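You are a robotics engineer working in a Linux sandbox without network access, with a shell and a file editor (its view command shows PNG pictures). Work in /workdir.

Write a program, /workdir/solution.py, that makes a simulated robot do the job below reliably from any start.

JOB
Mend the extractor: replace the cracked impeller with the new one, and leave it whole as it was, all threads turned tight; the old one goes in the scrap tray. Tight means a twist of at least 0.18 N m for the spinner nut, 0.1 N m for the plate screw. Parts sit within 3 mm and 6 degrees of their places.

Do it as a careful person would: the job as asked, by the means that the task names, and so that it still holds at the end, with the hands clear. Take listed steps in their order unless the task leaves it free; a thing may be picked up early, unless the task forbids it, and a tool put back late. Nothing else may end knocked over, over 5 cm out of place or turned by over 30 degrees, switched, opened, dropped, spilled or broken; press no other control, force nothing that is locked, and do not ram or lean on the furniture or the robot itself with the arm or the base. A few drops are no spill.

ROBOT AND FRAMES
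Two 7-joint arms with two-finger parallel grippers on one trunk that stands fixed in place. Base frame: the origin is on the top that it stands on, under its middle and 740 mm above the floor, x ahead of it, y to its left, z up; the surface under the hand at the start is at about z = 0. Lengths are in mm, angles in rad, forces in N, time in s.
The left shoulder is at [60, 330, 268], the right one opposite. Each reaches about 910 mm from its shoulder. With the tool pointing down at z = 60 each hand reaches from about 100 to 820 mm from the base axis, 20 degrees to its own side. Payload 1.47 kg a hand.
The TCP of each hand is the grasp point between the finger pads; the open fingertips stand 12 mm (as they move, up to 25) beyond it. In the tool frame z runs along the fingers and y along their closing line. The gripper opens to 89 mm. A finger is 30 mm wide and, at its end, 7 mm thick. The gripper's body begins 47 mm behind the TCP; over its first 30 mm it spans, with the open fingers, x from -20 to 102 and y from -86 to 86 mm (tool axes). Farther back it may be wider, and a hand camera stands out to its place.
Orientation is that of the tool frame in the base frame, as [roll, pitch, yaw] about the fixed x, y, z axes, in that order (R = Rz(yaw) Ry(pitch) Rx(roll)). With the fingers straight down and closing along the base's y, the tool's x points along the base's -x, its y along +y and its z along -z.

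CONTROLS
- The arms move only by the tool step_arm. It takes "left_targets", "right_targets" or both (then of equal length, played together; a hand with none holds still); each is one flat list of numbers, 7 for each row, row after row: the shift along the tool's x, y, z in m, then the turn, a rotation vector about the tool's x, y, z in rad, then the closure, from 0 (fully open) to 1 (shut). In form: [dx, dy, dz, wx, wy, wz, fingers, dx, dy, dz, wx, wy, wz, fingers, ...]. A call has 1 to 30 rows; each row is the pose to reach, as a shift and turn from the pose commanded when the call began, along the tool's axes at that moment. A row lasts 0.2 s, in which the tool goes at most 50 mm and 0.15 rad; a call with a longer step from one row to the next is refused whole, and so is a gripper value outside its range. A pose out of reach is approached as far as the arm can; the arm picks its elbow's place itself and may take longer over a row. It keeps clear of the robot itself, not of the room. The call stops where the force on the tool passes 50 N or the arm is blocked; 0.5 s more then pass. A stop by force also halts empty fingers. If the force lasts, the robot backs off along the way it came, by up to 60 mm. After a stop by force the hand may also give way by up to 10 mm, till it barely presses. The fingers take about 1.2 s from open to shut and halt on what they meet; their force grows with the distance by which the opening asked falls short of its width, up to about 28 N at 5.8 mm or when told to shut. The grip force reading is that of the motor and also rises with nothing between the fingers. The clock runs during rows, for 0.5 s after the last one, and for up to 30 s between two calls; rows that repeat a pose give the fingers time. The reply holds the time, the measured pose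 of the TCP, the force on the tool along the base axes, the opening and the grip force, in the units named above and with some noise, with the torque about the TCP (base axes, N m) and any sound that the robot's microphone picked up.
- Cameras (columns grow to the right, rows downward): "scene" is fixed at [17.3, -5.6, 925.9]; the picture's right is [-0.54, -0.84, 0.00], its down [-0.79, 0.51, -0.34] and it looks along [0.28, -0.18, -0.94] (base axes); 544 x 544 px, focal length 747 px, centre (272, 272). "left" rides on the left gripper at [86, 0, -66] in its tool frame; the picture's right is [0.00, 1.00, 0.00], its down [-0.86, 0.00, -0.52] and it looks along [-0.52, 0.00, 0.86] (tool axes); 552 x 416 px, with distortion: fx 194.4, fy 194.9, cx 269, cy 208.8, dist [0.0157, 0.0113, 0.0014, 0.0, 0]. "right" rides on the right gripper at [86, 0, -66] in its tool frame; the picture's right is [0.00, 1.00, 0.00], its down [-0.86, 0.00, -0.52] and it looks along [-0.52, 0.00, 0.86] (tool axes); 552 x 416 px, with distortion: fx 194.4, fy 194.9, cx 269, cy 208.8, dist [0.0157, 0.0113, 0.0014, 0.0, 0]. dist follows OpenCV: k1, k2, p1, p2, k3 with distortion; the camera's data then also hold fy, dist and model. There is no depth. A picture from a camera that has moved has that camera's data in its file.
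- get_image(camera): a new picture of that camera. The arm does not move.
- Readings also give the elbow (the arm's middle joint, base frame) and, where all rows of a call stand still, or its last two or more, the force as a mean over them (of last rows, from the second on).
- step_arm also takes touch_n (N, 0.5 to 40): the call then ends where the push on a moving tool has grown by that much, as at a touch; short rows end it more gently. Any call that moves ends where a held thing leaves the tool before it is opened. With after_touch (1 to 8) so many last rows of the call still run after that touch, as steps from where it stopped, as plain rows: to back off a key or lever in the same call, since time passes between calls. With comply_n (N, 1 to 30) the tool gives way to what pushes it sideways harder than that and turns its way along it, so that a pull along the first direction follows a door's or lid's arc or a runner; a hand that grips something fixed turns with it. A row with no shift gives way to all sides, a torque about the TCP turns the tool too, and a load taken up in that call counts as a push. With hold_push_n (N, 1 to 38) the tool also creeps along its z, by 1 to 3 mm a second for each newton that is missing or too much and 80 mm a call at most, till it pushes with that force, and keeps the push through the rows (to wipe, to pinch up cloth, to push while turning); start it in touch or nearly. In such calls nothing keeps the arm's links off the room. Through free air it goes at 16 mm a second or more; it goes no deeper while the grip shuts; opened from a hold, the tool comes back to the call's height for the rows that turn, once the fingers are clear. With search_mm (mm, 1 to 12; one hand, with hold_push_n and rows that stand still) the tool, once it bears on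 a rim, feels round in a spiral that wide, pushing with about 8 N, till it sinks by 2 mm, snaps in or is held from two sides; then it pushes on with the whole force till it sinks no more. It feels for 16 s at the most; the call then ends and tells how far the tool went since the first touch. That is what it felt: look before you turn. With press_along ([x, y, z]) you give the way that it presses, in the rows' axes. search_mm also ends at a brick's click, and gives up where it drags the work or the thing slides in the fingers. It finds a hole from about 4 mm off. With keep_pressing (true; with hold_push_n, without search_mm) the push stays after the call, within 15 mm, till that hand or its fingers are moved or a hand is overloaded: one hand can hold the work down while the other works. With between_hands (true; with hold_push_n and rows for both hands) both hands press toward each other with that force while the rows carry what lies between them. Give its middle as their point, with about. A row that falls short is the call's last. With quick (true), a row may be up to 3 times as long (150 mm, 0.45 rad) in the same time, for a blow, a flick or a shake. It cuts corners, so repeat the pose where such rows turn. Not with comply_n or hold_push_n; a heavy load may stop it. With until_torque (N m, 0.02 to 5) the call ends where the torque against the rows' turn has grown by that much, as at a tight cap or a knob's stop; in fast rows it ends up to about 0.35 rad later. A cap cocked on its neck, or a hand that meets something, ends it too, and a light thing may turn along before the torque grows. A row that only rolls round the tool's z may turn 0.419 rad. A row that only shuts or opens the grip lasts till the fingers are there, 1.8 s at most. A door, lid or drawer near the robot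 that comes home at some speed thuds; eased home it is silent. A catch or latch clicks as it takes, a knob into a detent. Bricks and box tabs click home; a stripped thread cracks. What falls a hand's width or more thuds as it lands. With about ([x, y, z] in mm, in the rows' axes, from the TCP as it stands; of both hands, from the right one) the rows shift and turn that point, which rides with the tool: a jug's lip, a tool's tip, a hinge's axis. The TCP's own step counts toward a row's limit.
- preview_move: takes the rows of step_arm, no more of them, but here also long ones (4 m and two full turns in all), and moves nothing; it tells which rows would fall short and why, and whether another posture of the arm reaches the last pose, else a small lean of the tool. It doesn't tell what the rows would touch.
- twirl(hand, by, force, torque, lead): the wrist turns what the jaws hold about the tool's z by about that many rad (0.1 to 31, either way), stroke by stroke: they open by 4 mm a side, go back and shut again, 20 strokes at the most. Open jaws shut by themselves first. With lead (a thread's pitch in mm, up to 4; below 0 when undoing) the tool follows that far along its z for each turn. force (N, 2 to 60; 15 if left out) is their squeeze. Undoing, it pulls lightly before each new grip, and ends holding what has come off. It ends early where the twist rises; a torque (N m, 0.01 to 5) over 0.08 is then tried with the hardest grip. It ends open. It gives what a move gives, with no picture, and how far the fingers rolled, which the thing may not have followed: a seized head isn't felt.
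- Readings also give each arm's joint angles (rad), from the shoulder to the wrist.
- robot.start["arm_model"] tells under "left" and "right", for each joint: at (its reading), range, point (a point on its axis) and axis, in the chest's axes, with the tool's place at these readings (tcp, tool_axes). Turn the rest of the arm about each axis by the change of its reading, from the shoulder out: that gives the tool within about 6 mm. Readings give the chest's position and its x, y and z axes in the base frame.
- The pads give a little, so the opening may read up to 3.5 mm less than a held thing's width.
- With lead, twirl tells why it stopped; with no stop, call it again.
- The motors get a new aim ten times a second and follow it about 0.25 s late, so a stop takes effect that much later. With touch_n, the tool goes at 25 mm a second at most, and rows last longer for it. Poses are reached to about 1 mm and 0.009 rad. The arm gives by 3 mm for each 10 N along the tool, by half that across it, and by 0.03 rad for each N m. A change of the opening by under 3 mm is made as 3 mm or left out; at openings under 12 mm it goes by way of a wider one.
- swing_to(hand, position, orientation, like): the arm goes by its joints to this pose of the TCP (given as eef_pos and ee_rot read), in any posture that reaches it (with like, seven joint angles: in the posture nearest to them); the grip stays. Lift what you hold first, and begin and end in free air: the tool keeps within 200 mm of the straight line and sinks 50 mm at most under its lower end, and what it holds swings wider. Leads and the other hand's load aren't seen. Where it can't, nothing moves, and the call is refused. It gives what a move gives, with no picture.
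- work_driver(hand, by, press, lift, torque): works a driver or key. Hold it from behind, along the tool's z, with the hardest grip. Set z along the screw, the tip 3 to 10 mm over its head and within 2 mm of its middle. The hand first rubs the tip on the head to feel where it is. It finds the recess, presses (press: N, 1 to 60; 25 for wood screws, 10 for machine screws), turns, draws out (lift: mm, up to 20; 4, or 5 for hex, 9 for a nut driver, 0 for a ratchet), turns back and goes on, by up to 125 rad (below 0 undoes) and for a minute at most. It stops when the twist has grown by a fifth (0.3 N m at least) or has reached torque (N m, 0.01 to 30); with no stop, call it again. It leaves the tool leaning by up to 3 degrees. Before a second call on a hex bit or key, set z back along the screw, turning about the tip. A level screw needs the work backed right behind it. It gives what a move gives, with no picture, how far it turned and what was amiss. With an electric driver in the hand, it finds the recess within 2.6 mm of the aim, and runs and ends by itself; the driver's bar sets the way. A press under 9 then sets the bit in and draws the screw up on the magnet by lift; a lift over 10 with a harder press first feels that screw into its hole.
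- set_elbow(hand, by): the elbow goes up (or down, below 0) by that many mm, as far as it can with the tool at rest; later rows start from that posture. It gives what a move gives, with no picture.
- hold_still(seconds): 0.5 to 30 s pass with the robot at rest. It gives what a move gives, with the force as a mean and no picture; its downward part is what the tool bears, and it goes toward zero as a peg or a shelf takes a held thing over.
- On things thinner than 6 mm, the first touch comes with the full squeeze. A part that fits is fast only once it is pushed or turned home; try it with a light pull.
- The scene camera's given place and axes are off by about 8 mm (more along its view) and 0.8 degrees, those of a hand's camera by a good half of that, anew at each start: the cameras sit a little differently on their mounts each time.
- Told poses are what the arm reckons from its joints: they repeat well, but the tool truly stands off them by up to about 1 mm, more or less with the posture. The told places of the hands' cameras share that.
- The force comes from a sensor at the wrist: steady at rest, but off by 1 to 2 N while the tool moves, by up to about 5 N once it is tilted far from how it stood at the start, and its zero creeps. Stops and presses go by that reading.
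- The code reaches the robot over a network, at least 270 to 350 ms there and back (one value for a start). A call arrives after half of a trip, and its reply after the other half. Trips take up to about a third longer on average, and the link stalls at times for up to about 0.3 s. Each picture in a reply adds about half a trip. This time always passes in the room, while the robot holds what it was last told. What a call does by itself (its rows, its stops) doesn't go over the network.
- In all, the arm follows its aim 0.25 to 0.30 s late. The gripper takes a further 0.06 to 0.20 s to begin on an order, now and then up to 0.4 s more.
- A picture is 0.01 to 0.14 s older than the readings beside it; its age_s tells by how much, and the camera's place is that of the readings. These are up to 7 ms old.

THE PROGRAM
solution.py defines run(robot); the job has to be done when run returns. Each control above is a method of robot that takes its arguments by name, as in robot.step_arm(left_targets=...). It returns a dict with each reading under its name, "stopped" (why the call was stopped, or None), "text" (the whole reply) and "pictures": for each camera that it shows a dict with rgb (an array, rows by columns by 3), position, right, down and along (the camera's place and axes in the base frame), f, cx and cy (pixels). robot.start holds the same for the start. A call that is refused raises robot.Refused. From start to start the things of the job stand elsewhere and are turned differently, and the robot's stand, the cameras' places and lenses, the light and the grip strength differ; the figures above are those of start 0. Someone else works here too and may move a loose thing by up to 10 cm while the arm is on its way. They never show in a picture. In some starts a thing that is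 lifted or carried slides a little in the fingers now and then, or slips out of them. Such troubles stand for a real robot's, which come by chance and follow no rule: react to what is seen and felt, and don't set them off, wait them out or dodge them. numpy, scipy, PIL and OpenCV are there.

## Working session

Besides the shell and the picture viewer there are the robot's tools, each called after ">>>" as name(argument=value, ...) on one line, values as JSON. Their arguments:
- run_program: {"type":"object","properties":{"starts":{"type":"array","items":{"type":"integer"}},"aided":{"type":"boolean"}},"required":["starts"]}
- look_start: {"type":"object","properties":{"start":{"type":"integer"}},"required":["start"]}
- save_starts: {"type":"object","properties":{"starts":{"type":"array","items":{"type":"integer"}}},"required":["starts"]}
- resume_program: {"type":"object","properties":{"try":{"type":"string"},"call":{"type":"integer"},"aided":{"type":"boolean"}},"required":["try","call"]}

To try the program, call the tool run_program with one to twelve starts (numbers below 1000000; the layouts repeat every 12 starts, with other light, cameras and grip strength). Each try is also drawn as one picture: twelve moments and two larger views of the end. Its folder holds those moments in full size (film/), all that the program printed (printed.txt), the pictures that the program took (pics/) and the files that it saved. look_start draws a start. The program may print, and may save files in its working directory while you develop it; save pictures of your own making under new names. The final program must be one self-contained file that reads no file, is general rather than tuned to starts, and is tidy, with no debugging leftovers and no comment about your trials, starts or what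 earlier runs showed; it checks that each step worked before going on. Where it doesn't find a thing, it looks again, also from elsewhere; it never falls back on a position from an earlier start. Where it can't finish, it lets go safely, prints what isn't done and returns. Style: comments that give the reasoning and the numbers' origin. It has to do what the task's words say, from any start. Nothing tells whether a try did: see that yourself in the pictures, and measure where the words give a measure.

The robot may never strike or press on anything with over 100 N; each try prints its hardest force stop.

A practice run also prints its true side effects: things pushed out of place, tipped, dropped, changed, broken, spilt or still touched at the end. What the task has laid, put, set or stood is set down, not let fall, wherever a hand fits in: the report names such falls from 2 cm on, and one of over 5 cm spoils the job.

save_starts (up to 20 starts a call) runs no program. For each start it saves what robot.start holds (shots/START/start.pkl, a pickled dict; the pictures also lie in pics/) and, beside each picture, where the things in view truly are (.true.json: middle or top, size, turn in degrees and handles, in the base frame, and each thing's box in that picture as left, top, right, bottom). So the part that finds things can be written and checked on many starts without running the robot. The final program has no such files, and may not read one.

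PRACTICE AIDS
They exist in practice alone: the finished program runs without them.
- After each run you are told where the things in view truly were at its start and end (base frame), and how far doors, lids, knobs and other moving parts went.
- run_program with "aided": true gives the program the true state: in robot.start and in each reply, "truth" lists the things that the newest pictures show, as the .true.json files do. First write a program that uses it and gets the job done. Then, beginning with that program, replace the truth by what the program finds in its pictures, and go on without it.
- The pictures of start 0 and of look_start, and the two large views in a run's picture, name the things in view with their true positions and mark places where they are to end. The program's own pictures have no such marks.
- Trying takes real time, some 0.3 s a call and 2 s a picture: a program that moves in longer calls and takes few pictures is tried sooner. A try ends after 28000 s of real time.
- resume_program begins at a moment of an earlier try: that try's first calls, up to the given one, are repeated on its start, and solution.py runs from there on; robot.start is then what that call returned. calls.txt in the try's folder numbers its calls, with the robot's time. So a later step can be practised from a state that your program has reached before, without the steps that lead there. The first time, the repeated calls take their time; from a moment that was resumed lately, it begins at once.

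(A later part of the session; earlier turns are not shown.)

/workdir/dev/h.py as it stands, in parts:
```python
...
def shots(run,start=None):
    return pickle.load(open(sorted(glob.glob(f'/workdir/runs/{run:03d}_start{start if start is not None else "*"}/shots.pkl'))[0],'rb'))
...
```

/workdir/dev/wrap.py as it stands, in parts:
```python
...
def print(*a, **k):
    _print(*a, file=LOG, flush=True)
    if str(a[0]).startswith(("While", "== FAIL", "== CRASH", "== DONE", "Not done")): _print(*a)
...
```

```bash
cd /workdir && awk '/STEP 3/,0' runs/035_start48/log.txt | grep -v "search\|refused" | cut -c1-175 | sed -n '1,60p;'; echo ...; awk '/STEP 4/,0' runs/035_start48/log.txt | cut -c1-200
```

```text
== STEP 3 undoing the plate screws at call 74 cpu 11
  #76 t134 l travel n10  (299.6 330.2 390.5 y-25.6 l0.0,-0.2) F[0.4 0.2 0.6] Mz-0.01 w61.9  
  #78 t139 r travel n21  (90.9 -512.6 249.8 y-120.0 l-0.0,-0.1) F[ 0.1 -0.1  0.5] Mz0.00 w54.7  
    fit[16] stand x1 (53.2 -524.7 0.0 y-120.4 l0.0,0.0) share 0.85 moved 4.1 err [ 0.17 -0.67] dyaw 0.6 true z [0.0, 85.0] tilt 0
    fit[16] stand x1 (53.2 -524.7 0.0 y-120.4 l0.0,0.0) share 0.85 moved 0.8 err [ 0.17 -0.67] dyaw 0.6 true z [0.0, 85.0] tilt 0
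  #80 t142 r align n3  (93.9 -509.9 249.9 y-120.5 l-0.0,-0.1) F[0.2 0.2 0.1] Mz0.00 w54.7  
  #81 t145 r fetch n14 t5 (93.8 -510.0 183.5 y-120.5 l-0.0,-0.1) F[-0.2  0.2  0.1] Mz0.00 w54.7  
  #82 t147 r grip n1  (93.8 -510.0 183.7 y-120.5 l-0.0,-0.1) F[0.  0.3 0.5] Mz0.00 w31.6  
  #83 t150 r lift n10 t7 (93.7 -509.4 207.9 y-120.5 l-0.0,-0.1) F[ 0.   0.1 -0.6] Mz-0.01 w31.6  
  #84 t152 r lift n6  (94.1 -509.5 271.9 y-120.4 l0.3,-0.4) F[ 0.   0.3 -0.6] Mz0.00 w31.6  
  #86 t157 r travel n19  (207.9 -233.1 250.4 y-102.0 l-0.1,0.0) F[ 0.2 -0.1 -0.6] Mz0.00 w31.6  
      screws [([208.0, -230.0, 51.0], [42.0, 60.0], 0)]
    fit[17] housing x1 (220.4 -171.0 0.0 y258.0 l0.0,0.0) share 1.00 moved 2.3 err [-0.02 -0.52] dyaw -0.0 true z [0.0, 62.0] tilt 0
    fit[17] housing x1 (220.3 -171.0 0.0 y258.0 l0.0,0.0) share 1.00 moved 1.8 err [-0.02 -0.53] dyaw -0.0 true z [0.0, 62.0] tilt 0
      screws [([208.0, -230.0, 51.0], [42.0, 60.0], 0)]
    fit[18] driver x1 (208.5 -233.9 77.5 y-102.0 l-0.0,0.3) share 0.80 moved 1.2 err [2.49 3.64] dyaw 7.0 true z [78.0, 284.0] tilt 86
    fit[18] driver x1 (208.7 -232.7 78.4 y-102.0 l-0.2,-0.4) share 0.75 moved 5.5 err [2.43 3.64] dyaw 7.0 true z [78.0, 284.0] tilt 86
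    fit[18] driver x1 (208.5 -234.1 77.0 y-102.0 l0.0,0.5) share 0.80 moved 5.3 err [2.56 3.83] dyaw 7.0 true z [78.0, 284.0] tilt 86
  #89 t160 r gauge_driver n1  (189.4 -227.3 242.3 y-101.5 l-0.1,-0.4) F[-0.1 -0.1 -0.5] Mz-0.01 w31.6  
  #90 t162 r lower n6 t3 (189.2 -226.8 227.8 y-101.6 l0.0,-0.4) F[-0.5  0.1  1. ] Mz0.00 w31.6 row 6 (right hand): the force on the tool changed by as much as  
  #91 t164 r gauge_driver n4 h5 (189.3 -226.5 227.8 y-101.6 l0.0,-0.3) F[-0.8 -0.2  4.6] Mz0.00 w31.6  
      screws [([208.0, -230.0, 51.0], [42.0, 60.0], 0)]
  #93 t166 r gauge_driver n3  (188.7 -227.3 242.0 y-101.7 l0.0,-0.4) F[-0.4 -0.1 -0.7] Mz0.00 w31.6  
    fit[19] driver x1 (188.5 -226.4 56.0 y-101.8 l-0.1,-0.4) share 0.94 moved 0.9 err [0.37 2.95] dyaw 10.2 true z [56.0, 261.0] tilt 87
    fit[19] screw x1 (207.5 -231.0 56.9 y0.0 l0.0,0.0) share 1.00 moved 0.2 err [-0.51 -0.98] dyaw 0.0 true z [42.0, 60.0] tilt 0
  #94 t168 r align n4  (208.6 -229.9 240.4 y-101.6 l0.3,-0.1) F[-0.1 -0.2 -0.8] Mz-0.01 w31.6  
  #95 t169 r align n3  (208.8 -230.2 240.6 y-101.6 l0.3,-0.1) F[ 0.   0.2 -0.7] Mz0.00 w31.6  
  #96 t171 r lower n4 t3 (209.0 -230.1 228.5 y-101.6 l0.3,-0.1) F[-0.6 -0.1  0.5] Mz0.00 w31.6 row 4 (right hand): the force on the tool changed by as much as  
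  #97 t172 r turn_screw n2 h7 (209.4 -229.7 228.5 y-101.6 l0.4,0.0) F[-1.3 -0.6  7. ] Mz-0.02 w31.6  
  #98 t176 r turn_screw n13 h7 (208.8 -231.7 229.5 y167.9 l0.1,-0.3) F[-1.3  0.2  6.1] Mz-0.01 w31.6  
  #99 t178 r turn_screw n4  (208.1 -231.6 233.9 y168.0 l-0.1,0.0) F[-0.2  0.1 -0.7] Mz-0.01 w31.6  
  #100 t181 r turn_screw n13  (208.3 -229.5 233.6 y-102.0 l0.1,0.3) F[ 0.2  0.  -1. ] Mz0.00 w31.6  
  #101 t183 r lower n3 t3 (208.3 -229.9 229.3 y-101.9 l0.2,-0.2) F[-0.1  0.3  0.6] Mz-0.01 w31.6 row 3 (right hand): the force on the tool changed by as much as  
  #102 t184 r turn_screw n2 h7 (208.7 -229.4 229.3 y-101.8 l0.2,0.1) F[-1.  -0.2  6.9] Mz-0.02 w31.6  
  #103 t188 r turn_screw n13 h7 (208.8 -232.2 230.0 y167.9 l0.2,-0.5) F[-0.5  0.6  5.4] Mz-0.02 w31.6  
  #104 t190 r turn_screw n4  (208.4 -232.0 233.7 y168.0 l0.1,-0.2) F[ 0.   0.1 -0.6] Mz-0.01 w31.6  
  #105 t193 r turn_screw n13  (208.7 -230.3 234.2 y-101.5 l0.1,0.2) F[-0.1  0.  -0.6] Mz-0.01 w31.6  
  #106 t195 r lower n3 t3 (208.3 -229.7 227.5 y-101.6 l0.4,-0.1) F[0.  0.3 0.6] Mz0.00 w31.6 row 3 (right hand): the force on the tool changed by as much as  
  #107 t197 r turn_screw n2 h7 (208.2 -229.8 227.5 y-101.4 l0.4,-0.1) F[-2.9  0.3  6.7] Mz-0.02 w31.6  
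  #108 t200 r turn_screw n13 h7 (209.8 -231.4 228.1 y168.0 l0.2,-0.4) F[-0.9  0.9  5.8] Mz-0.02 w31.6  
  #109 t202 r turn_screw n5  (208.7 -231.7 234.5 y168.0 l0.2,0.2) F[-0.1  0.  -0.4] Mz-0.01 w31.6  
  #110 t205 r turn_screw n8  (208.1 -232.1 248.7 y168.0 l0.1,0.1) F[ 0.  -0.2 -0.3] Mz-0.01 w31.6  
  #113 t214 r travel n36  (208.5 -230.0 248.4 y-100.9 l0.0,-0.2) F[-0.2  0.  -0.7] Mz-0.01 w31.6  
      screws [([208.0, -230.0, 53.0], [44.0, 62.0], 0)]
    fit[20] housing x1 (220.0 -171.1 0.0 y258.1 l0.0,0.0) share 1.00 moved 0.4 err [-0.4  -0.63] dyaw 0.1 true z [0.0, 62.0] tilt 0
    fit[20] housing x1 (220.0 -171.1 0.0 y258.1 l0.0,0.0) share 1.00 moved 0.4 err [-0.4  -0.63] dyaw 0.1 true z [0.0, 62.0] tilt 0
      screws [([208.0, -230.0, 53.0], [44.0, 62.0], 0)]
    fit[21] driver x1 (207.0 -230.7 76.6 y-101.2 l0.1,1.0) share 0.85 moved 0.9 err [0.23 5.04] dyaw 2.8 true z [79.0, 285.0] tilt 87
    fit[21] driver x1 (207.1 -230.1 77.3 y-101.2 l0.1,0.6) share 0.85 moved 6.2 err [0.21 4.84] dyaw 2.8 true z [79.0, 285.0] tilt 87
    fit[21] driver x1 (206.9 -231.1 76.0 y-101.3 l0.2,1.3) share 0.85 moved 4.9 err [0.27 5.26] dyaw 2.7 true z [79.0, 285.0] tilt 87
  #116 t217 r gauge_driver n1  (190.8 -229.4 241.0 y-100.8 l0.0,-1.3) F[ 0.3 -0.2 -0.2] Mz0.00 w31.6  
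  #117 t219 r lower n6 t3 (191.4 -229.7 224.9 y-100.8 l0.1,-1.2) F[-0.1 -0.5  0.6] Mz-0.01 w31.6 row 6 (right hand): the force on the tool changed by as much as  
  #118 t221 r gauge_driver n4 h5 (191.5 -229.4 224.9 y-100.8 l0.1,-1.2) F[-0.6 -0.4  4.4] Mz0.00 w31.6  
      screws [([208.0, -230.0, 53.0], [44.0, 62.0], 0)]
  #120 t223 r gauge_driver n3  (191.0 -229.7 239.0 y-100.8 l0.1,-1.4) F[ 0.2  0.1 -0.6] Mz-0.01 w31.6  
    fit[22] driver x1 (191.3 -226.9 56.0 y-101.1 l-0.2,-1.2) share 0.91 moved 1.4 err [1.01 2.94] dyaw 8.9 true z [56.0, 261.0] tilt 87
    fit[22] screw x1 (207.6 -230.6 58.5 y0.0 l0.0,0.0) share 1.00 moved 0.5 err [-0.4  -0.57] dyaw 0.0 true z [44.0, 62.0] tilt 0
  #121 t225 r align n4  (208.3 -229.7 238.3 y-100.8 l0.3,-0.3) F[ 0.1 -0.2 -0.6] Mz0.00 w31.6  
  #122 t226 r align n3  (208.1 -229.9 237.4 y-100.8 l0.3,-0.3) F[-0.3  0.1 -0.5] Mz-0.01 w31.6  
  #123 t228 r lower n4 t3 (208.4 -230.0 228.2 y-100.8 l0.3,-0.2) F[-0.2 -0.5  0.8] Mz0.00 w31.6 row 4 (right hand): the force on the tool changed by as much as  
...
== STEP 4 taking off the plate at call 378 cpu 17
  #380 t761 r travel n21  (299.2 -329.4 390.6 y25.8 l0.1,-0.0) F[-0.3 -0.2  0.4] Mz-0.03 w54.7  
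  #382 t767 l travel n23  (220.2 -171.0 139.0 y-57.0 l0.2,0.1) F[1.4 0.2 0.2] Mz0.00 w88.7  
      screws [([233.0, -111.0, 57.0], [48.0, 66.0], 0), ([208.0, -230.0, 57.0], [48.0, 66.0], 0)]
    search housing (220.7 -172.6 0.0 y79.1 l0.0,0.0) 0.48
    fit[52] housing x1 (221.1 -170.2 0.0 y258.0 l0.0,0.0) share 0.55 moved 0.4 err [-0.31  0.29] dyaw -0.0 true z [0.0, 62.0] tilt 0
    fit[52] housing x1 (221.1 -170.2 0.0 y258.0 l0.0,0.0) share 0.55 moved 2.4 err [-0.31  0.29] dyaw -0.0 true z [0.0, 62.0] tilt 0
  #384 t769 l align n3  (221.2 -169.8 138.3 y-57.0 l0.2,0.1) F[1.4 0.4 0.3] Mz0.00 w88.7  
  #385 t773 l fetch n14 t5 (221.4 -169.8 72.8 y-57.0 l0.2,0.1) F[1.4 0.2 0.3] Mz0.00 w88.7  
  #386 t775 l grip n1  (221.1 -170.2 73.4 y-57.0 l0.2,0.2) F[0.8 0.3 2.9] Mz-0.01 w81.9  
  #387 t777 l lift n10 t7 (221.5 -170.6 86.4 y-57.0 l-0.2,0.1) F[1.3 0.5 0.3] Mz0.00 w13.6 row 6 (left hand): the held thing left the tool; the commanded p 
While taking off the plate: left hand: stopped in row 6 (left hand): the held thing left the tool; the commanded pose is now the measured one.
  #388 t778 l free_hands n1  (221.5 -170.5 86.4 y-56.9 l-0.1,0.0) F[1.4 0.3 0.5] Mz0.00 w0.0  
  #389 t779 r free_hands n1  (298.6 -328.7 390.6 y25.7 l0.1,0.1) F[ 0.  -0.3  0.7] Mz-0.03 w54.7  
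  #390 t782 l free_hands n7  (221.3 -170.3 152.6 y-56.9 l-0.1,0.2) F[1.1 0.3 0.1] Mz-0.01 w0.0  
While freeing the hands: the left hand has no way back to its rest.
== FAILED taking off the plate
```

```bash
cd /workdir && awk '/STEP 4/,0' runs/035_start57/log.txt | cut -c1-200 | head -30;  grep -n "screws \[" runs/035_start57/log.txt | tail -5
```

```text
== STEP 4 taking off the plate at call 203 cpu 13
  #205 t409 l travel n15  (299.6 330.0 390.3 y-25.5 l-0.1,-0.2) F[-0.3  0.4 -1. ] Mz0.00 w54.9  
  #207 t414 r travel n16  (172.8 113.4 138.7 y38.2 l-0.0,0.0) F[ 0.3 -0.1 -0.5] Mz0.01 w88.8  
      screws [([181.0, 171.0, 57.0], [48.0, 66.0], 0), ([166.0, 50.0, 57.0], [48.0, 66.0], 0)]
    search housing (173.7 113.3 0.0 y82.5 l0.0,0.0) 0.69
    fit[26] housing x1 (172.8 111.4 0.0 y262.9 l0.0,0.0) share 0.53 moved 2.2 err [-1.35  0.29] dyaw -0.1 true z [0.0, 62.0] tilt 0
    fit[26] housing x1 (172.8 111.4 0.0 y262.9 l0.0,0.0) share 0.53 moved 2.2 err [-1.35  0.29] dyaw -0.1 true z [0.0, 62.0] tilt 0
  #209 t416 r align n3  (172.7 111.5 139.1 y38.2 l-0.0,0.0) F[ 0.8 -0.3  0.3] Mz0.00 w88.8  
  #210 t419 r fetch n14 t5 (172.1 111.3 73.2 y38.2 l0.1,0.1) F[ 0.7 -0.2  0.5] Mz0.01 w88.8  
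  #211 t422 r grip n1  (172.2 111.0 73.0 y37.8 l0.0,-0.0) F[ 0.5 -0.2  0.9] Mz-0.01 w82.0  
  #212 t424 r lift n10 t7 (172.2 111.7 79.0 y37.8 l0.0,-0.0) F[ 0.2 -0.9 -1.3] Mz-0.02 w82.0 row 5 (right hand): the force on the tool changed by as much as  
While taking off the plate: the plate doesn't come free.
  #213 t425 l free_hands n1  (299.5 329.8 390.2 y-25.6 l-0.1,-0.2) F[-0.1  0.7 -1.1] Mz0.00 w54.9  
  #214 t426 r free_hands n1  (172.2 111.7 78.2 y37.8 l0.1,0.1) F[ 0.5 -0.4 -1.3] Mz0.03 w82.0  
  #215 t427 r free_hands n6 t5 (171.9 111.3 78.6 y37.8 l0.0,-0.0) F[ 0.5 -1.5 -0.8] Mz0.01 w82.0 row 2 (right hand): the force on the tool changed by as much as  
  #216 t428 r free_hands n1  (171.7 111.4 77.1 y37.8 l0.0,-0.0) F[ 0.2 -0.3 -0.9] Mz0.00 w82.0  
  #217 t430 r grip n1  (171.6 111.5 77.2 y37.8 l0.0,-0.0) F[ 0.5 -0.2  0.2] Mz0.01 w88.8  
  #218 t432 r release n5  (171.8 112.1 143.0 y37.8 l0.0,-0.0) F[ 0.5 -0.3  0. ] Mz0.00 w88.8  
  #220 t436 r travel n16  (299.7 -330.9 389.0 y25.7 l-0.2,-0.2) F[ 0.7  0.1 -0.2] Mz0.00 w88.8  
  #222 t440 r travel n16  (171.9 111.2 138.6 y37.8 l0.1,-0.2) F[ 0.5 -0.3  0. ] Mz0.00 w88.8  
      screws [([181.0, 172.0, 57.0], [48.0, 66.0], 0), ([166.0, 51.0, 57.0], [48.0, 66.0], 0)]
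    search housing (172.8 113.9 0.0 y82.5 l0.0,0.0) 0.66
    fit[27] housing x1 (172.4 111.2 0.0 y262.8 l0.0,0.0) share 0.52 moved 0.4 err [-0.76  0.17] dyaw -0.2 true z [0.0, 62.0] tilt 0
    fit[27] housing x1 (172.4 111.2 0.0 y262.8 l0.0,0.0) share 0.52 moved 2.6 err [-0.76  0.17] dyaw -0.2 true z [0.0, 62.0] tilt 0
  #224 t442 r align n3  (172.0 111.5 138.7 y37.8 l0.1,-0.2) F[ 0.1 -0.1  0.1] Mz0.01 w88.8  
  #225 t446 r fetch n14 t5 (172.4 111.2 72.1 y37.8 l0.1,-0.1) F[0.4 0.1 0. ] Mz0.01 w88.8  
  #226 t448 r grip n1  (172.4 111.2 72.4 y37.7 l0.1,-0.1) F[0.3 0.3 0. ] Mz0.00 w82.0  
  #227 t450 r lift n10 t7 (171.7 110.3 78.4 y37.8 l0.1,-0.1) F[ 0.4 -0.2 -2.6] Mz0.04 w82.0 row 4 (right hand): the force on the tool changed by as much as  
While taking off the plate: the plate doesn't come free.
  #228 t451 l free_hands n1  (299.5 329.8 390.2 y-25.6 l-0.1,-0.2) F[-0.4  0.6 -1.2] Mz0.01 w54.9  
232:      screws [([181.0, 171.0, 57.0], [48.0, 66.0], 0), ([166.0, 50.0, 57.0], [48.0, 66.0], 0)]
239:      screws [([181.0, 171.0, 57.0], [48.0, 66.0], 0), ([166.0, 50.0, 57.0], [48.0, 66.0], 0)]
252:      screws [([181.0, 171.0, 57.0], [48.0, 66.0], 0), ([166.0, 50.0, 57.0], [48.0, 66.0], 0)]
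269:      screws [([181.0, 172.0, 57.0], [48.0, 66.0], 0), ([166.0, 51.0, 57.0], [48.0, 66.0], 0)]
286:      screws [([180.0, 170.0, 57.0], [48.0, 66.0], 0), ([165.0, 49.0, 57.0], [48.0, 66.0], 0)]
```

```bash
cd /workdir && cat > dev/e35.py <<'E'
import h,sys; from h import *
for s in map(int,sys.argv[2:]):
    S=shots(int(sys.argv[1]),s); last={}
    for k,P in enumerate(S):
        seen={}
        for t in P.get('truth') or []:
            if 'centre' not in t or t['name'] in('plate screw',): continue
            c=np.r_[t['centre'],t['yaw'],t['tilt']]
            if t['name'] in ('screwdriver stand','scrap tray','fan housing','new impeller') and (t['name'] not in last or np.abs(c-last[t['name']])[[0,1,2,4]].max()>3):
                if t['name'] in last: print(s,'shot',k,'call',P['call'],'step',P['step'],t['name'],last[t['name']],'->',c)
                last[t['name']]=c
E
cd dev; python e35.py 35 48 49 50 51 52 53 54 55 56 57 58 59; cd ..; awk '/STEP 3/,0' runs/035_start54/log.txt | grep -v "search\|refused\|turn_screw\|lower" | cut -c1-175 | tail -90 | head -60
```

```text
49 shot 15 call 57 step 1 fan housing [ 175. -135.   31.  -29.    0.] -> [ 195. -116.   31.  -30.    0.]
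49 shot 28 call 227 step 4 screwdriver stand [ 112. -503.   43.  -85.    0.] -> [ 111. -499.   43.  -82.    0.]
50 shot 29 call 325 step 5 fan housing [193. -96.  31. -77.   0.] -> [192. -92.  31. -73.   0.]
50 shot 34 call 357 step 7 new impeller [ 158.   90.   17. -149.    0.] -> [ 175.  -98.   95. -149.    1.]
50 shot 36 call 367 step 8 new impeller [ 175.  -98.   95. -149.    1.] -> [ 175.  -99.   29. -150.    0.]
52 shot 32 call 258 step 3 fan housing [241. -50.  31.  51.   0.] -> [ 272. -141.   31.  -46.    0.]
52 shot 37 call 284 step 4 screwdriver stand [299. 389.  43. 122.   0.] -> [239. 438.  43.  88.   0.]
54 shot 26 call 213 step 4 screwdriver stand [ 170. -449.   43.  -93.    0.] -> [ 164. -364.   54.   97.   92.]
55 shot 11 call 47 step 1 fan housing [ 85. 158.  31. -96.   0.] -> [125. 139.  31. -96.   0.]
55 shot 18 call 110 step 3 fan housing [125. 139.  31. -96.   0.] -> [131. 132.  31. -92.   0.]
55 shot 22 call 145 step 3 fan housing [131. 132.  31. -92.   0.] -> [132. 138.  31. -90.   0.]
55 shot 25 call 170 step 3 fan housing [132. 138.  31. -90.   0.] -> [134. 146.  31. -88.   0.]
55 shot 28 call 199 step 3 fan housing [134. 146.  31. -88.   0.] -> [129. 139.  31. -91.   0.]
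55 shot 41 call 444 step 3 fan housing [129. 139.  31. -91.   0.] -> [150. 154.  31. -57.   0.]
57 shot 28 call 238 step 4 fan housing [191. 111.  31. -97.   0.] -> [190. 107.  31. -97.   0.]
58 shot 13 call 54 step 1 fan housing [  89. -154.   31.  -87.    0.] -> [ 149. -155.   31.  -87.    0.]
59 shot 35 call 255 step 3 fan housing [ 231. -185.   31.  -87.    0.] -> [ 153. -150.   31. -169.    0.]
59 shot 35 call 255 step 3 new impeller [176.  11.  17. 114.   0.] -> [ 85.  44.  17. 104.   0.]
    fit[27] plate x1 (499.8 -620.9 76.7 y-78.8 l0.1,-0.2) share 0.93 moved 1.8 err [-1.13  1.09] dyaw 0.2 true z [77.0, 93.0] tilt 0
    fit[27] plate x1 (494.4 -616.0 75.6 y-78.9 l-0.1,1.2) share 0.24 moved 2.8 err [-6.65  6.16] dyaw 0.1 true z [77.0, 93.0] tilt 0
    fit[27] plate x1 (504.3 -623.1 78.5 y-78.8 l0.2,-0.1) share 0.29 moved 0.5 err [ 3.28 -1.15] dyaw 0.2 true z [77.0, 93.0] tilt 0
  #225 t462 r park n2  (499.5 -619.8 71.6 y-33.1 l0.1,0.0) F[-0.2 -0.4 -0.4] Mz0.00 w81.9  
  #227 t468 r grip n1  (499.8 -619.3 20.6 y-33.1 l0.1,-0.0) F[-0.4 -0.1  0.5] Mz0.01 w88.9  
  #228 t470 r release n5  (498.8 -618.8 87.2 y-33.1 l0.1,-0.0) F[-0.5  0.1  0.5] Mz0.00 w88.9  
== STEP 5 taking off the spinner nut at call 228 cpu 13
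  #230 t475 r travel n19  (173.5 -46.9 136.6 y-100.6 l-0.1,0.0) F[-0.3 -0.4  0.4] Mz0.00 w44.5  
      screws [([488.0, -561.0, 9.0], [0.0, 18.0], 0)]
    fit[28] housing x1 (173.8 -45.7 0.0 y324.0 l0.0,0.0) share 0.58 moved 1.9 err [-1.18  1.09] dyaw -0.0 true z [0.0, 62.0] tilt 0
    fit[28] housing x1 (173.8 -45.7 0.0 y324.0 l0.0,0.0) share 0.58 moved 1.0 err [-1.18  1.09] dyaw -0.0 true z [0.0, 62.0] tilt 0
  #232 t477 r align n3  (173.7 -45.2 136.6 y-100.6 l-0.1,0.0) F[-0.3 -0.5  0.3] Mz0.01 w44.5  
  #233 t481 r fetch n14 t5 (173.9 -45.4 70.6 y-100.7 l-0.1,0.0) F[-0.3 -0.2  0.4] Mz0.01 w44.5  
  #234 t483 r grip n1  (174.2 -45.5 70.9 y-100.7 l-0.2,0.0) F[1.4 0.2 0.4] Mz-0.09 w28.1  
  #235 t484 r take_off_nut n3 h12 (174.2 -45.4 70.9 y-100.7 l-0.1,0.0) F[-2.1 -4.1 12.1] Mz0.01 w28.1  
  #236 t487 r take_off_nut n12 h12 (173.4 -45.5 70.8 y-60.4 l0.0,0.1) F[-2.9 -3.9 10.7] Mz0.01 w28.1  
  #237 t488 r take_off_nut n1  (173.6 -45.5 71.0 y-60.4 l-0.0,0.1) F[ 0.2 -0.2  1.2] Mz0.00 w28.1  
  #238 t492 r take_off_nut n12  (173.7 -45.4 72.1 y169.6 l-0.0,-0.1) F[0.1 0.5 0.5] Mz-0.02 w28.1  
  #239 t494 r nut_holds n5  (173.5 -45.9 72.1 y169.5 l0.1,-0.3) F[-0.7 -0.7 -3.8] Mz0.00 w28.1  
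  #240 t495 r nut_holds n1  (173.8 -45.4 72.1 y169.5 l0.0,-0.4) F[-1.1 -1.8  0.4] Mz0.00 w28.1  
  #241 t496 r grip n1  (173.3 -45.4 72.4 y169.5 l0.0,0.1) F[-0.5 -0.4  0.2] Mz0.01 w40.2  
  #242 t500 r regrip_nut n13  (173.9 -45.5 72.8 y-100.5 l-0.2,0.0) F[-0.3 -0.3  0.3] Mz0.01 w40.2  
  #243 t501 r grip n1  (173.5 -45.3 72.9 y-100.3 l-0.1,0.0) F[-2.4  0.3  0.5] Mz0.02 w28.1  
  #244 t505 r take_off_nut n13  (174.5 -46.3 74.1 y169.6 l-0.1,0.1) F[ 0.9 -2.9  1.9] Mz-0.02 w28.1  
  #245 t507 r nut_holds n5  (174.0 -46.5 74.1 y169.5 l0.0,0.0) F[-0.9 -0.7 -5.7] Mz0.04 w28.1  
  #246 t508 r nut_holds n1  (174.1 -46.4 74.1 y169.5 l0.0,0.0) F[-1.2 -2.4 -0.5] Mz0.01 w28.1  
  #247 t509 r grip n1  (174.1 -46.4 74.1 y169.5 l0.0,0.0) F[-0.2 -0.3  0.3] Mz0.00 w40.2  
  #248 t513 r regrip_nut n13  (174.1 -45.9 73.6 y-100.7 l0.0,-0.2) F[-0.2 -0.3  0.3] Mz0.01 w40.2  
  #249 t514 r grip n1  (174.2 -46.0 73.6 y-100.6 l0.1,-0.1) F[ 0.  -0.6  0.5] Mz0.02 w28.1  
  #250 t518 r take_off_nut n13  (174.2 -45.4 74.6 y169.5 l-0.1,0.1) F[1.8 0.7 0.3] Mz0.00 w28.1  
  #251 t520 r nut_holds n5  (173.6 -46.3 74.6 y169.4 l-0.1,0.1) F[-0.7 -0.3 -5. ] Mz0.02 w28.1  
  #252 t521 r nut_holds n1  (173.7 -46.2 74.6 y169.4 l-0.1,0.1) F[-0.8 -1.8  0.2] Mz0.02 w28.1  
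  #253 t522 r grip n1  (173.7 -46.2 74.6 y169.4 l-0.1,0.1) F[-0.2 -0.2  0.2] Mz0.01 w40.2  
  #254 t526 r regrip_nut n13  (174.1 -45.9 74.5 y-100.7 l-0.0,0.2) F[-0.3  0.   0.4] Mz0.01 w40.2  
  #255 t528 r grip n1  (173.8 -45.8 74.5 y-100.6 l0.1,0.2) F[-1.6  0.4  0.4] Mz0.00 w28.1  
  #256 t531 r take_off_nut n13  (174.0 -45.4 75.7 y169.6 l0.0,0.0) F[0.1 0.  0.7] Mz0.03 w28.1  
  #257 t533 r nut_holds n5  (173.9 -46.1 75.9 y169.5 l0.0,0.1) F[-0.8 -0.8 -5.6] Mz0.02 w28.1  
  #258 t534 r nut_holds n1  (173.6 -45.3 75.7 y169.4 l0.0,0.0) F[-0.7 -1.9  0.2] Mz-0.02 w28.1  
  #259 t536 r grip n1  (173.6 -45.3 75.7 y169.4 l0.0,0.0) F[-0.3 -0.1  0.2] Mz0.00 w39.8  
  #260 t539 r regrip_nut n13  (173.9 -45.6 75.6 y-100.8 l-0.0,0.0) F[0.  0.  0.1] Mz0.00 w39.8  
  #261 t541 r grip n1  (173.7 -45.6 75.6 y-100.7 l0.1,-0.0) F[-1.5  0.3  0.3] Mz0.01 w27.7  
  #262 t544 r take_off_nut n13  (174.2 -45.7 76.8 y169.6 l0.0,0.0) F[-0.4  0.   1. ] Mz0.04 w27.7  
  #263 t546 r nut_holds n5  (174.0 -46.3 76.7 y169.5 l0.0,0.0) F[-0.5 -0.3 -5.8] Mz0.02 w27.7  
  #264 t548 r nut_holds n1  (174.3 -44.9 76.7 y169.4 l-0.1,-0.0) F[1.2 0.5 0.5] Mz0.01 w27.7  
  #265 t549 r grip n1  (174.1 -45.0 76.7 y169.4 l-0.1,-0.0) F[-0.3  0.   0.3] Mz0.00 w39.8  
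  #266 t553 r regrip_nut n13  (173.5 -45.6 76.6 y-100.8 l0.0,-0.0) F[-0.2 -0.1  0.2] Mz0.01 w39.8  
  #267 t554 r grip n1  (173.7 -45.7 76.6 y-100.7 l-0.1,0.0) F[ 0.9 -0.1  0.5] Mz0.01 w27.7  
  #268 t558 r take_off_nut n13  (173.2 -45.7 77.6 y169.6 l-0.1,0.1) F[-0.2 -0.2  0.8] Mz0.04 w27.7  
  #269 t560 r nut_holds n5  (173.6 -45.7 77.7 y169.5 l-0.0,-0.2) F[ 0.3  0.9 -6.8] Mz0.02 w27.7  
  #270 t561 r nut_holds n1  (173.6 -45.7 77.6 y169.5 l-0.0,-0.2) F[-0.7 -1.5  0.2] Mz0.01 w27.7  
  #271 t562 r grip n1  (173.9 -45.5 78.0 y169.5 l0.2,0.0) F[-0.2 -0.1  0.1] Mz0.00 w39.8  
  #272 t566 r regrip_nut n13  (174.0 -45.8 77.3 y-100.6 l0.2,-0.3) F[-0.1  0.   0. ] Mz0.01 w39.8  
  #273 t568 r grip n1  (174.1 -45.9 77.4 y-100.5 l0.2,-0.3) F[ 0.9 -0.1  0.4] Mz0.01 w27.7  
  #274 t571 r take_off_nut n13  (174.0 -45.8 78.3 y169.5 l-0.1,-0.0) F[ 0.2 -0.1  0.9] Mz0.03 w27.7  
  #275 t573 r nut_holds n5  (173.7 -46.5 78.5 y169.4 l-0.1,-0.0) F[-0.3 -0.5 -5.7] Mz0.02 w27.7  
  #276 t574 r nut_holds n1  (173.7 -45.6 78.6 y169.4 l-0.1,-0.0) F[-0.6 -1.7  0.2] Mz-0.03 w27.7  
  #277 t576 r grip n1  (173.7 -45.6 78.6 y169.3 l-0.1,-0.0) F[-0.2 -0.2  0.1] Mz0.00 w39.8  
  #278 t579 r regrip_nut n13  (174.4 -45.9 78.6 y-100.3 l-0.0,0.2) F[-0.1 -0.1  0.2] Mz0.00 w39.8  
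  #279 t581 r grip n1  (174.0 -45.7 78.6 y-100.2 l0.0,0.2) F[0.1 0.  0.3] Mz0.01 w27.7  
  #280 t585 r take_off_nut n13  (174.2 -45.5 79.5 y169.7 l0.0,0.1) F[0.2 0.5 0.3] Mz0.01 w27.7  
```

```bash
cd /workdir && grep -v "search\|refused" runs/035_start59/log.txt | awk '/#23[6-9] |#24/,/STEP 4/' | cut -c1-185 | head -50; echo; grep -v "search\|refused" runs/035_start52/log.txt | awk '/#248 /,/STEP 4/' | cut -c1-185 | head -30; echo; grep -v "search\|refused" runs/035_start54/log.txt | awk '/#19[0-9] /,/#224 /' | cut -c1-185 | head -50
```

```text
  #236 t482 r gauge_driver n4 h5 (192.6 -127.0 214.5 y-81.6 l1.2,-10.7) F[-0.5 -0.3  4.2] Mz0.02 w31.1  
      screws [([211.0, -123.0, 57.0], [48.0, 66.0], 0)]
  #238 t484 r gauge_driver n3  (192.9 -127.7 228.5 y-81.6 l1.1,-10.8) F[ 0.1  0.3 -1. ] Mz0.02 w31.1  
    fit[34] driver x1 (192.5 -121.6 56.0 y-81.1 l0.4,-2.1) share 0.86 moved 1.0 err [0.34 4.71] dyaw 2.9 true z [56.0, 261.0] tilt 89
    fit[34] screw x1 (210.8 -122.3 61.1 y0.0 l0.0,0.0) share 1.00 moved 0.8 err [-0.23  0.73] dyaw 0.0 true z [48.0, 66.0] tilt 0
  #239 t486 r align n4  (209.6 -122.4 226.7 y-81.6 l0.9,-8.6) F[ 0.1  0.5 -1.1] Mz0.02 w31.1  
  #240 t488 r align n3  (210.2 -121.7 227.5 y-81.6 l0.9,-8.6) F[ 0.1  0.6 -1.1] Mz0.01 w31.1  
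  #241 t490 r lower n4 t3 (210.5 -121.5 221.3 y-81.6 l0.9,-8.4) F[-0.1  0.2  0.3] Mz0.02 w31.1 row 4 (right hand): the force on the tool changed by as much as  
  #242 t491 r turn_screw n2 h7 (210.4 -121.5 221.3 y-81.6 l0.9,-8.4) F[-0.3 -0.1  5.8] Mz0.02 w31.1  
  #243 t495 r wiggle n18 h4 (209.5 -121.4 221.3 y-82.1 l1.0,-8.5) F[-0.8 -0.1  3.3] Mz0.02 w31.1  
  #244 t499 r turn_screw n13 h7 (211.1 -120.7 221.4 y187.2 l-8.8,-0.9) F[0.2 1.1 6.1] Mz-0.48 w31.1  
  #245 t501 r turn_screw n4  (210.5 -121.3 225.4 y188.2 l-8.6,-0.7) F[ 0.1  0.8 -1.3] Mz-0.01 w31.1  
  #246 t505 r turn_screw n13  (210.1 -122.2 225.2 y-81.5 l1.0,-8.7) F[ 0.1  0.4 -1.2] Mz0.02 w31.1  
  #247 t506 r lower n2 t3 (210.0 -121.4 221.4 y-81.9 l1.0,-8.8) F[0.1 0.4 0.2] Mz0.03 w31.1 row 2 (right hand): the force on the tool changed by as much as  
  #248 t508 r turn_screw n2 h7 (209.8 -121.1 221.4 y-81.8 l0.8,-8.7) F[-0.5 -0.2  7.8] Mz0.03 w31.1  
  #249 t512 r turn_screw n13 h7 (211.7 -120.1 221.4 y188.2 l-8.3,-0.7) F[-0.8 -0.5  6.5] Mz0.00 w31.1  
  #250 t513 r turn_screw n4  (210.7 -120.8 224.7 y188.2 l-8.3,-0.6) F[ 0.   0.9 -1.3] Mz-0.01 w31.1  
  #251 t515 r turn_screw n5  (211.1 -120.6 235.0 y188.2 l-8.4,-0.7) F[-0.1  0.8 -1.4] Mz0.01 w31.1  
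  #254 t526 r travel n39  (119.3 -480.2 257.7 y-82.2 l0.7,-8.7) F[ 0.2  0.7 -1.4] Mz0.02 w31.1  
    fit[35] stand x1 (97.9 -516.7 0.0 y-81.3 l0.0,0.0) share 1.00 moved 0.6 err [-0.08  1.32] dyaw 0.7 true z [0.0, 85.0] tilt 0
    fit[35] stand x1 (97.9 -516.7 0.0 y-81.3 l0.0,0.0) share 1.00 moved 0.6 err [-0.08  1.32] dyaw 0.7 true z [0.0, 85.0] tilt 0
    fit[36] driver x1 (120.9 -480.4 96.5 y-81.6 l-0.1,1.1) share 0.89 moved 2.7 err [0.73 6.7 ] dyaw 0.4 true z [99.0, 305.0] tilt 87
    fit[36] driver x1 (120.4 -480.9 101.2 y-81.6 l0.1,-0.5) share 0.74 moved 6.7 err [0.56 3.24] dyaw 0.4 true z [99.0, 305.0] tilt 87
    fit[36] driver x1 (121.2 -482.1 95.7 y-81.5 l-0.2,2.3) share 0.89 moved 4.8 err [0.76 7.03] dyaw 0.5 true z [99.0, 305.0] tilt 87
  #257 t528 r gauge_driver n1  (128.9 -481.6 259.0 y-82.2 l0.6,-9.7) F[ 0.3  0.8 -1.3] Mz0.04 w31.1  
  #258 t530 r lower n6 t3 (128.4 -481.8 243.2 y-82.1 l0.5,-9.9) F[ 0.1  0.9 -0.1] Mz0.02 w31.1 row 6 (right hand): the force on the tool changed by as much as  
  #259 t532 r gauge_driver n4 h5 (128.1 -481.9 243.2 y-82.1 l0.4,-10.0) F[0.6 1.3 3.8] Mz0.03 w31.1  
  #261 t534 r gauge_driver n3  (128.2 -481.0 257.2 y-82.1 l0.6,-9.9) F[ 0.3  0.6 -1.5] Mz0.03 w31.1  
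    fit[37] driver x1 (129.6 -478.3 85.0 y-81.5 l-0.2,-1.5) share 0.86 moved 1.0 err [0.3  4.96] dyaw -10.5 true z [85.0, 290.0] tilt 88
    fit[37] bore x1 (120.1 -480.4 84.8 y-81.5 l0.0,0.0) share 1.00 moved 0.5 
  #262 t536 r align n3  (118.5 -479.6 246.1 y-82.0 l0.6,-8.4) F[ 0.2  0.6 -1.4] Mz0.02 w31.1  
  #263 t537 r align n3  (119.8 -479.8 247.0 y-82.0 l0.6,-8.4) F[ 0.2  0.9 -1.2] Mz0.02 w31.1  
  #264 t539 r align n3  (118.8 -479.9 247.3 y-82.0 l0.6,-8.4) F[-0.1  0.7 -1.3] Mz0.02 w31.1  
  #265 t541 r lower n6 t3 (118.8 -479.8 224.5 y-82.0 l0.5,-8.4) F[ 0.2  0.9 -1.4] Mz0.03 w31.1  
  #266 t545 r lower n15 t10 (119.3 -480.4 170.3 y-82.0 l0.5,-8.5) F[ 0.   1.2 -0.1] Mz0.02 w31.1 row 15 (right hand): the force on the tool changed by as much as 
  #267 t547 r grip n1  (119.3 -480.4 170.3 y-82.0 l0.5,-8.5) F[ 0.   0.8 -0.4] Mz0.02 w54.2  
  #268 t549 r release n5  (119.2 -480.2 236.4 y-82.0 l0.5,-8.5) F[ 0.2  0.8 -0.7] Mz0.02 w54.2  
== STEP 4 taking off the plate at call 268 cpu 15

  #248 t515 l turn_screw n13 h7 (218.6 -111.5 225.9 y63.1 l-0.3,-1.0) F[-1.   0.4  6.9] Mz0.00 w29.1  
  #249 t517 l turn_screw n5  (218.3 -110.6 230.2 y63.1 l-0.2,-1.4) F[-0.3 -0.5 -0.8] Mz0.00 w29.1  
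  #250 t521 l turn_screw n13  (219.4 -109.2 230.4 y-206.3 l1.6,0.1) F[-0.5 -0.4 -0.7] Mz0.01 w29.1  
  #251 t522 l lower n3 t3 (219.7 -109.5 226.0 y-206.9 l1.5,0.0) F[-0.2  0.   0.5] Mz0.00 w29.1 row 3 (left hand): the force on the tool changed by as much as w 
  #252 t524 l turn_screw n2 h7 (219.8 -109.9 226.0 y-206.9 l1.6,-0.1) F[-0.7  1.1  5.9] Mz0.00 w29.1  
  #253 t528 l turn_screw n13 h7 (219.1 -111.5 225.8 y62.3 l-0.5,-0.8) F[ 0.3 -0.6  5.7] Mz-0.34 w29.1  
  #254 t530 l turn_screw n4  (217.4 -109.7 227.3 y63.0 l-0.1,-1.2) F[-0.1 -0.4 -0.5] Mz0.00 w29.1  
  #255 t533 l turn_screw n6  (218.8 -110.7 239.6 y62.9 l-0.0,-1.1) F[-0.2 -0.5 -0.9] Mz0.01 w29.1  
  #257 t538 l travel n21  (293.0 345.5 261.9 y30.6 l-0.7,-1.3) F[-0.3 -0.4 -0.6] Mz0.00 w29.1  
      screws [([217.0, -109.0, 57.0], [48.0, 66.0], 0), ([302.0, -197.0, 57.0], [48.0, 66.0], 0)]
    fit[32] stand x1 (298.9 388.0 0.0 y121.5 l0.0,0.0) share 0.87 moved 1.3 err [-0.06 -0.  ] dyaw 0.5 true z [0.0, 85.0] tilt 0
    fit[32] stand x1 (298.9 388.0 0.0 y121.5 l0.0,0.0) share 0.87 moved 1.3 err [-0.06 -0.  ] dyaw 0.5 true z [0.0, 85.0] tilt 0
      screws [([217.0, -109.0, 57.0], [48.0, 66.0], 0), ([302.0, -197.0, 57.0], [48.0, 66.0], 0)]
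    fit[33] driver x1 (292.8 347.4 97.0 y32.2 l0.0,-0.2) share 0.94 moved 2.1 err [ 2.82 -1.96] dyaw -0.8 true z [99.0, 304.0] tilt 86
    fit[33] driver x1 (293.3 347.9 99.0 y32.2 l0.2,-0.1) share 0.88 moved 6.6 err [ 3.77 -1.21] dyaw -0.8 true z [99.0, 304.0] tilt 86
    fit[33] driver x1 (293.3 347.8 96.5 y32.2 l-0.3,-0.4) share 0.94 moved 6.1 err [ 2.7  -1.94] dyaw -0.8 true z [99.0, 304.0] tilt 86
  #260 t541 l gauge_driver n1  (287.6 353.4 263.6 y30.1 l-0.6,-0.8) F[-0.5 -0.4 -0.7] Mz0.01 w29.1  
  #261 t543 l lower n6 t3 (288.2 353.6 247.9 y30.1 l-0.6,-0.8) F[-0.5 -0.3  0.8] Mz0.01 w29.1 row 6 (left hand): the force on the tool changed by as much as w 
  #262 t545 l gauge_driver n4 h5 (288.2 353.1 247.9 y30.1 l-0.6,-0.9) F[-1.   0.   4.1] Mz0.01 w29.1  
      screws [([217.0, -109.0, 57.0], [48.0, 66.0], 0), ([302.0, -197.0, 57.0], [48.0, 66.0], 0)]
  #264 t547 l gauge_driver n3  (287.6 352.8 261.1 y30.1 l-0.6,-0.8) F[-0.3 -0.4 -0.9] Mz0.01 w29.1  
    fit[34] driver x1 (288.1 354.8 85.0 y31.8 l0.3,0.2) share 0.91 moved 0.6 err [ 2.6  -1.75] dyaw -4.2 true z [84.0, 290.0] tilt 86
    fit[34] bore x1 (293.1 346.5 84.7 y31.6 l0.0,0.0) share 1.00 moved 1.1 
  #265 t548 l align n3  (292.3 343.8 250.8 y29.7 l-0.8,-1.3) F[-0.2 -0.6 -0.7] Mz0.01 w29.1  
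  #266 t550 l lower n6 t3 (292.5 344.4 228.9 y29.7 l-0.8,-1.3) F[-0.5 -0.5 -0.6] Mz0.01 w29.1  
  #267 t554 l lower n15 t10 (292.9 344.0 175.0 y29.7 l-0.5,-1.2) F[-1.9 -0.8  6.6] Mz0.00 w29.1  
  #268 t556 l grip n1  (292.7 344.0 174.9 y29.7 l-0.5,-1.2) F[-0.4 -0.7  0.1] Mz0.00 w55.2  
  #269 t558 l release n5  (291.7 343.9 236.9 y29.7 l-1.0,-1.1) F[-0.2 -0.5 -0.1] Mz0.01 w55.2  
== STEP 4 taking off the plate at call 269 cpu 14

  #190 t394 r turn_screw n13  (123.5 -8.2 239.7 y-56.3 l4.3,-6.5) F[ 0.3  0.  -0.7] Mz0.02 w29.6  
  #191 t396 r lower n2 t3 (124.0 -8.0 237.2 y-56.2 l4.3,-6.5) F[ 0.2 -0.2 -0.8] Mz0.01 w29.6 row 2 (right hand): the force on the tool changed by as much as  
  #192 t397 r turn_screw n2 h7 (124.2 -8.0 235.2 y-56.2 l4.3,-6.2) F[ 0.  -1.1  4.9] Mz0.00 w29.6  
  #193 t401 r turn_screw n13 h7 (127.9 -9.1 235.8 y213.3 l-6.5,-4.0) F[ 0.2 -2.   7.3] Mz0.01 w29.6  
  #194 t403 r turn_screw n5  (127.3 -9.9 240.4 y213.2 l-6.3,-4.3) F[-0.3 -0.3 -1. ] Mz0.01 w29.6  
  #195 t405 r turn_screw n5  (127.9 -9.6 249.9 y213.2 l-6.3,-4.3) F[-0.3  0.  -1. ] Mz0.00 w29.6  
  #197 t412 r travel n30  (194.6 -415.7 272.0 y-3.8 l7.6,-0.7) F[ 0.1 -0.1 -0.7] Mz0.00 w29.6  
      screws [([126.0, -11.0, 57.0], [48.0, 66.0], 0), ([225.0, -83.0, 57.0], [48.0, 66.0], 0)]
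    fit[23] stand x1 (167.7 -447.5 0.0 y-94.5 l0.0,0.0) share 0.87 moved 0.6 err [-1.3   1.48] dyaw -1.5 true z [0.0, 85.0] tilt 0
    fit[23] stand x1 (167.7 -447.5 0.0 y-94.6 l0.0,0.0) share 0.87 moved 2.5 err [-1.3   1.48] dyaw -1.6 true z [0.0, 85.0] tilt 0
      screws [([126.0, -11.0, 57.0], [48.0, 66.0], 0), ([225.0, -83.0, 57.0], [48.0, 66.0], 0)]
    fit[24] driver x1 (197.3 -415.9 96.6 y-3.9 l-0.7,-0.1) share 1.00 moved 2.4 err [-1.01  3.98] dyaw 7.1 true z [99.0, 304.0] tilt 87
    fit[24] driver x1 (197.7 -415.9 99.3 y-3.9 l-0.0,-0.1) share 0.94 moved 5.9 err [0.71 3.87] dyaw 7.1 true z [99.0, 304.0] tilt 87
    fit[24] driver x1 (198.7 -416.0 95.8 y-3.9 l-1.7,-0.0) share 1.00 moved 5.6 err [-1.33  3.99] dyaw 7.1 true z [99.0, 304.0] tilt 87
  #200 t414 r gauge_driver n1  (198.3 -405.7 273.7 y-4.3 l8.6,-0.7) F[ 0.3 -0.2 -0.6] Mz0.01 w29.6  
  #201 t416 r lower n6 t3 (198.8 -406.1 257.9 y-4.3 l8.4,-0.7) F[0.1 0.1 0.8] Mz0.01 w29.6 row 6 (right hand): the force on the tool changed by as much as  
  #202 t418 r gauge_driver n4 h5 (199.1 -406.2 257.9 y-4.3 l8.6,-0.7) F[-0.3  0.3  3. ] Mz0.01 w29.6  
      screws [([126.0, -11.0, 57.0], [48.0, 66.0], 0), ([225.0, -83.0, 57.0], [48.0, 66.0], 0)]
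  #204 t420 r gauge_driver n3  (198.4 -405.9 272.5 y-4.3 l8.5,-0.7) F[ 0.2 -0.1 -0.6] Mz0.00 w29.6  
    fit[25] driver x1 (197.9 -406.8 85.0 y-4.3 l1.4,-0.0) share 0.97 moved 1.1 err [0.46 3.2 ] dyaw 21.7 true z [84.0, 290.0] tilt 86
    fit[25] bore x1 (197.7 -417.0 85.0 y-4.3 l0.0,0.0) share 1.00 moved 0.2 
  #205 t422 r align n3  (195.3 -416.4 261.1 y-4.3 l7.1,-0.6) F[ 0.1  0.1 -0.3] Mz0.01 w29.6  
  #206 t423 r align n3  (194.8 -416.0 261.9 y-4.3 l7.1,-0.6) F[-0.1  0.  -0.3] Mz0.00 w29.6  
  #207 t425 r lower n6 t3 (195.0 -415.8 238.2 y-4.3 l7.1,-0.6) F[ 0.1  0.  -0.4] Mz0.01 w29.6  
  #208 t429 r lower n15 t10 (195.3 -416.6 184.7 y-4.3 l7.2,-0.8) F[-1.2  0.5  7.6] Mz0.00 w29.6  
  #209 t431 r grip n1  (195.2 -416.5 184.6 y-4.3 l7.1,-0.6) F[ 0.1 -0.2  0.3] Mz0.00 w55.0  
  #210 t433 r release n5  (194.7 -416.0 247.3 y-4.2 l7.1,-0.6) F[0.  0.  0.2] Mz0.00 w55.0  
== STEP 4 taking off the plate at call 210 cpu 13
  #212 t437 r travel n12  (173.4 -48.3 137.6 y8.6 l-0.1,0.1) F[-0.3 -0.4  0.4] Mz0.01 w88.9  
      screws [([126.0, -11.0, 57.0], [48.0, 66.0], 0), ([225.0, -83.0, 57.0], [48.0, 66.0], 0)]
    fit[26] housing x1 (173.2 -47.4 0.0 y323.9 l0.0,0.0) share 0.57 moved 1.2 err [-1.81 -0.68] dyaw -0.1 true z [0.0, 62.0] tilt 0
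    fit[26] housing x1 (173.2 -47.4 0.0 y323.9 l0.0,0.0) share 0.57 moved 2.3 err [-1.81 -0.68] dyaw -0.1 true z [0.0, 62.0] tilt 0
  #214 t439 r align n3  (172.2 -47.7 138.2 y9.1 l-0.1,-0.1) F[-0.1 -0.4  0.5] Mz0.01 w88.9  
  #215 t440 r align n3  (173.9 -47.3 138.4 y8.6 l-0.1,-0.1) F[-0.2 -0.3  0.3] Mz0.00 w88.9  
  #216 t442 r align n3  (173.5 -47.3 138.0 y9.1 l-0.1,-0.1) F[-0.3 -0.3  0.4] Mz0.00 w88.9  
  #217 t445 r fetch n14 t5 (173.0 -46.8 72.3 y9.1 l-0.1,-0.1) F[-0.2  0.3  0.2] Mz0.00 w88.9  
  #218 t448 r grip n1  (172.9 -46.9 72.2 y9.1 l-0.1,0.1) F[-0.4  0.2  0.7] Mz0.01 w81.9  
  #219 t450 r lift n10 t7 (173.0 -47.5 96.0 y9.1 l-0.1,-0.1) F[-0.2 -0.3 -0.8] Mz0.01 w81.9  
  #220 t452 r lift n1  (173.0 -47.9 106.7 y9.1 l-0.1,0.1) F[-0.4 -0.2 -0.7] Mz0.00 w81.9  
  #223 t460 r travel n31  (499.4 -620.2 98.7 y-33.7 l0.2,-0.1) F[-0.3 -0.4 -0.3] Mz0.00 w81.9  
      screws [([489.0, -561.0, 77.0], [68.0, 86.0], 0), ([513.0, -681.0, 77.0], [68.0, 86.0], 0)]
    fit[27] plate x1 (499.8 -620.9 76.7 y-78.8 l0.1,-0.2) share 0.93 moved 1.8 err [-1.13  1.09] dyaw 0.2 true z [77.0, 93.0] tilt 0
    fit[27] plate x1 (494.4 -616.0 75.6 y-78.9 l-0.1,1.2) share 0.24 moved 2.8 err [-6.65  6.16] dyaw 0.1 true z [77.0, 93.0] tilt 0
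    fit[27] plate x1 (504.3 -623.1 78.5 y-78.8 l0.2,-0.1) share 0.29 moved 0.5 err [ 3.28 -1.15] dyaw 0.2 true z [77.0, 93.0] tilt 0
  #225 t462 r park n2  (499.5 -619.8 71.6 y-33.1 l0.1,0.0) F[-0.2 -0.4 -0.4] Mz0.00 w81.9  
  #226 t466 r lower n14 t3 (499.8 -619.3 20.6 y-33.1 l0.1,-0.0) F[-0.4 -0.2  0.6] Mz0.00 w81.9 row 14 (right hand): the force on the tool changed by as much as 
  #227 t468 r grip n1  (499.8 -619.3 20.6 y-33.1 l0.1,-0.0) F[-0.4 -0.1  0.5] Mz0.01 w88.9  
  #228 t470 r release n5  (498.8 -618.8 87.2 y-33.1 l0.1,-0.0) F[-0.5  0.1  0.5] Mz0.00 w88.9  
== STEP 5 taking off the spinner nut at call 228 cpu 13
  #230 t475 r travel n19  (173.5 -46.9 136.6 y-100.6 l-0.1,0.0) F[-0.3 -0.4  0.4] Mz0.00 w44.5  
```

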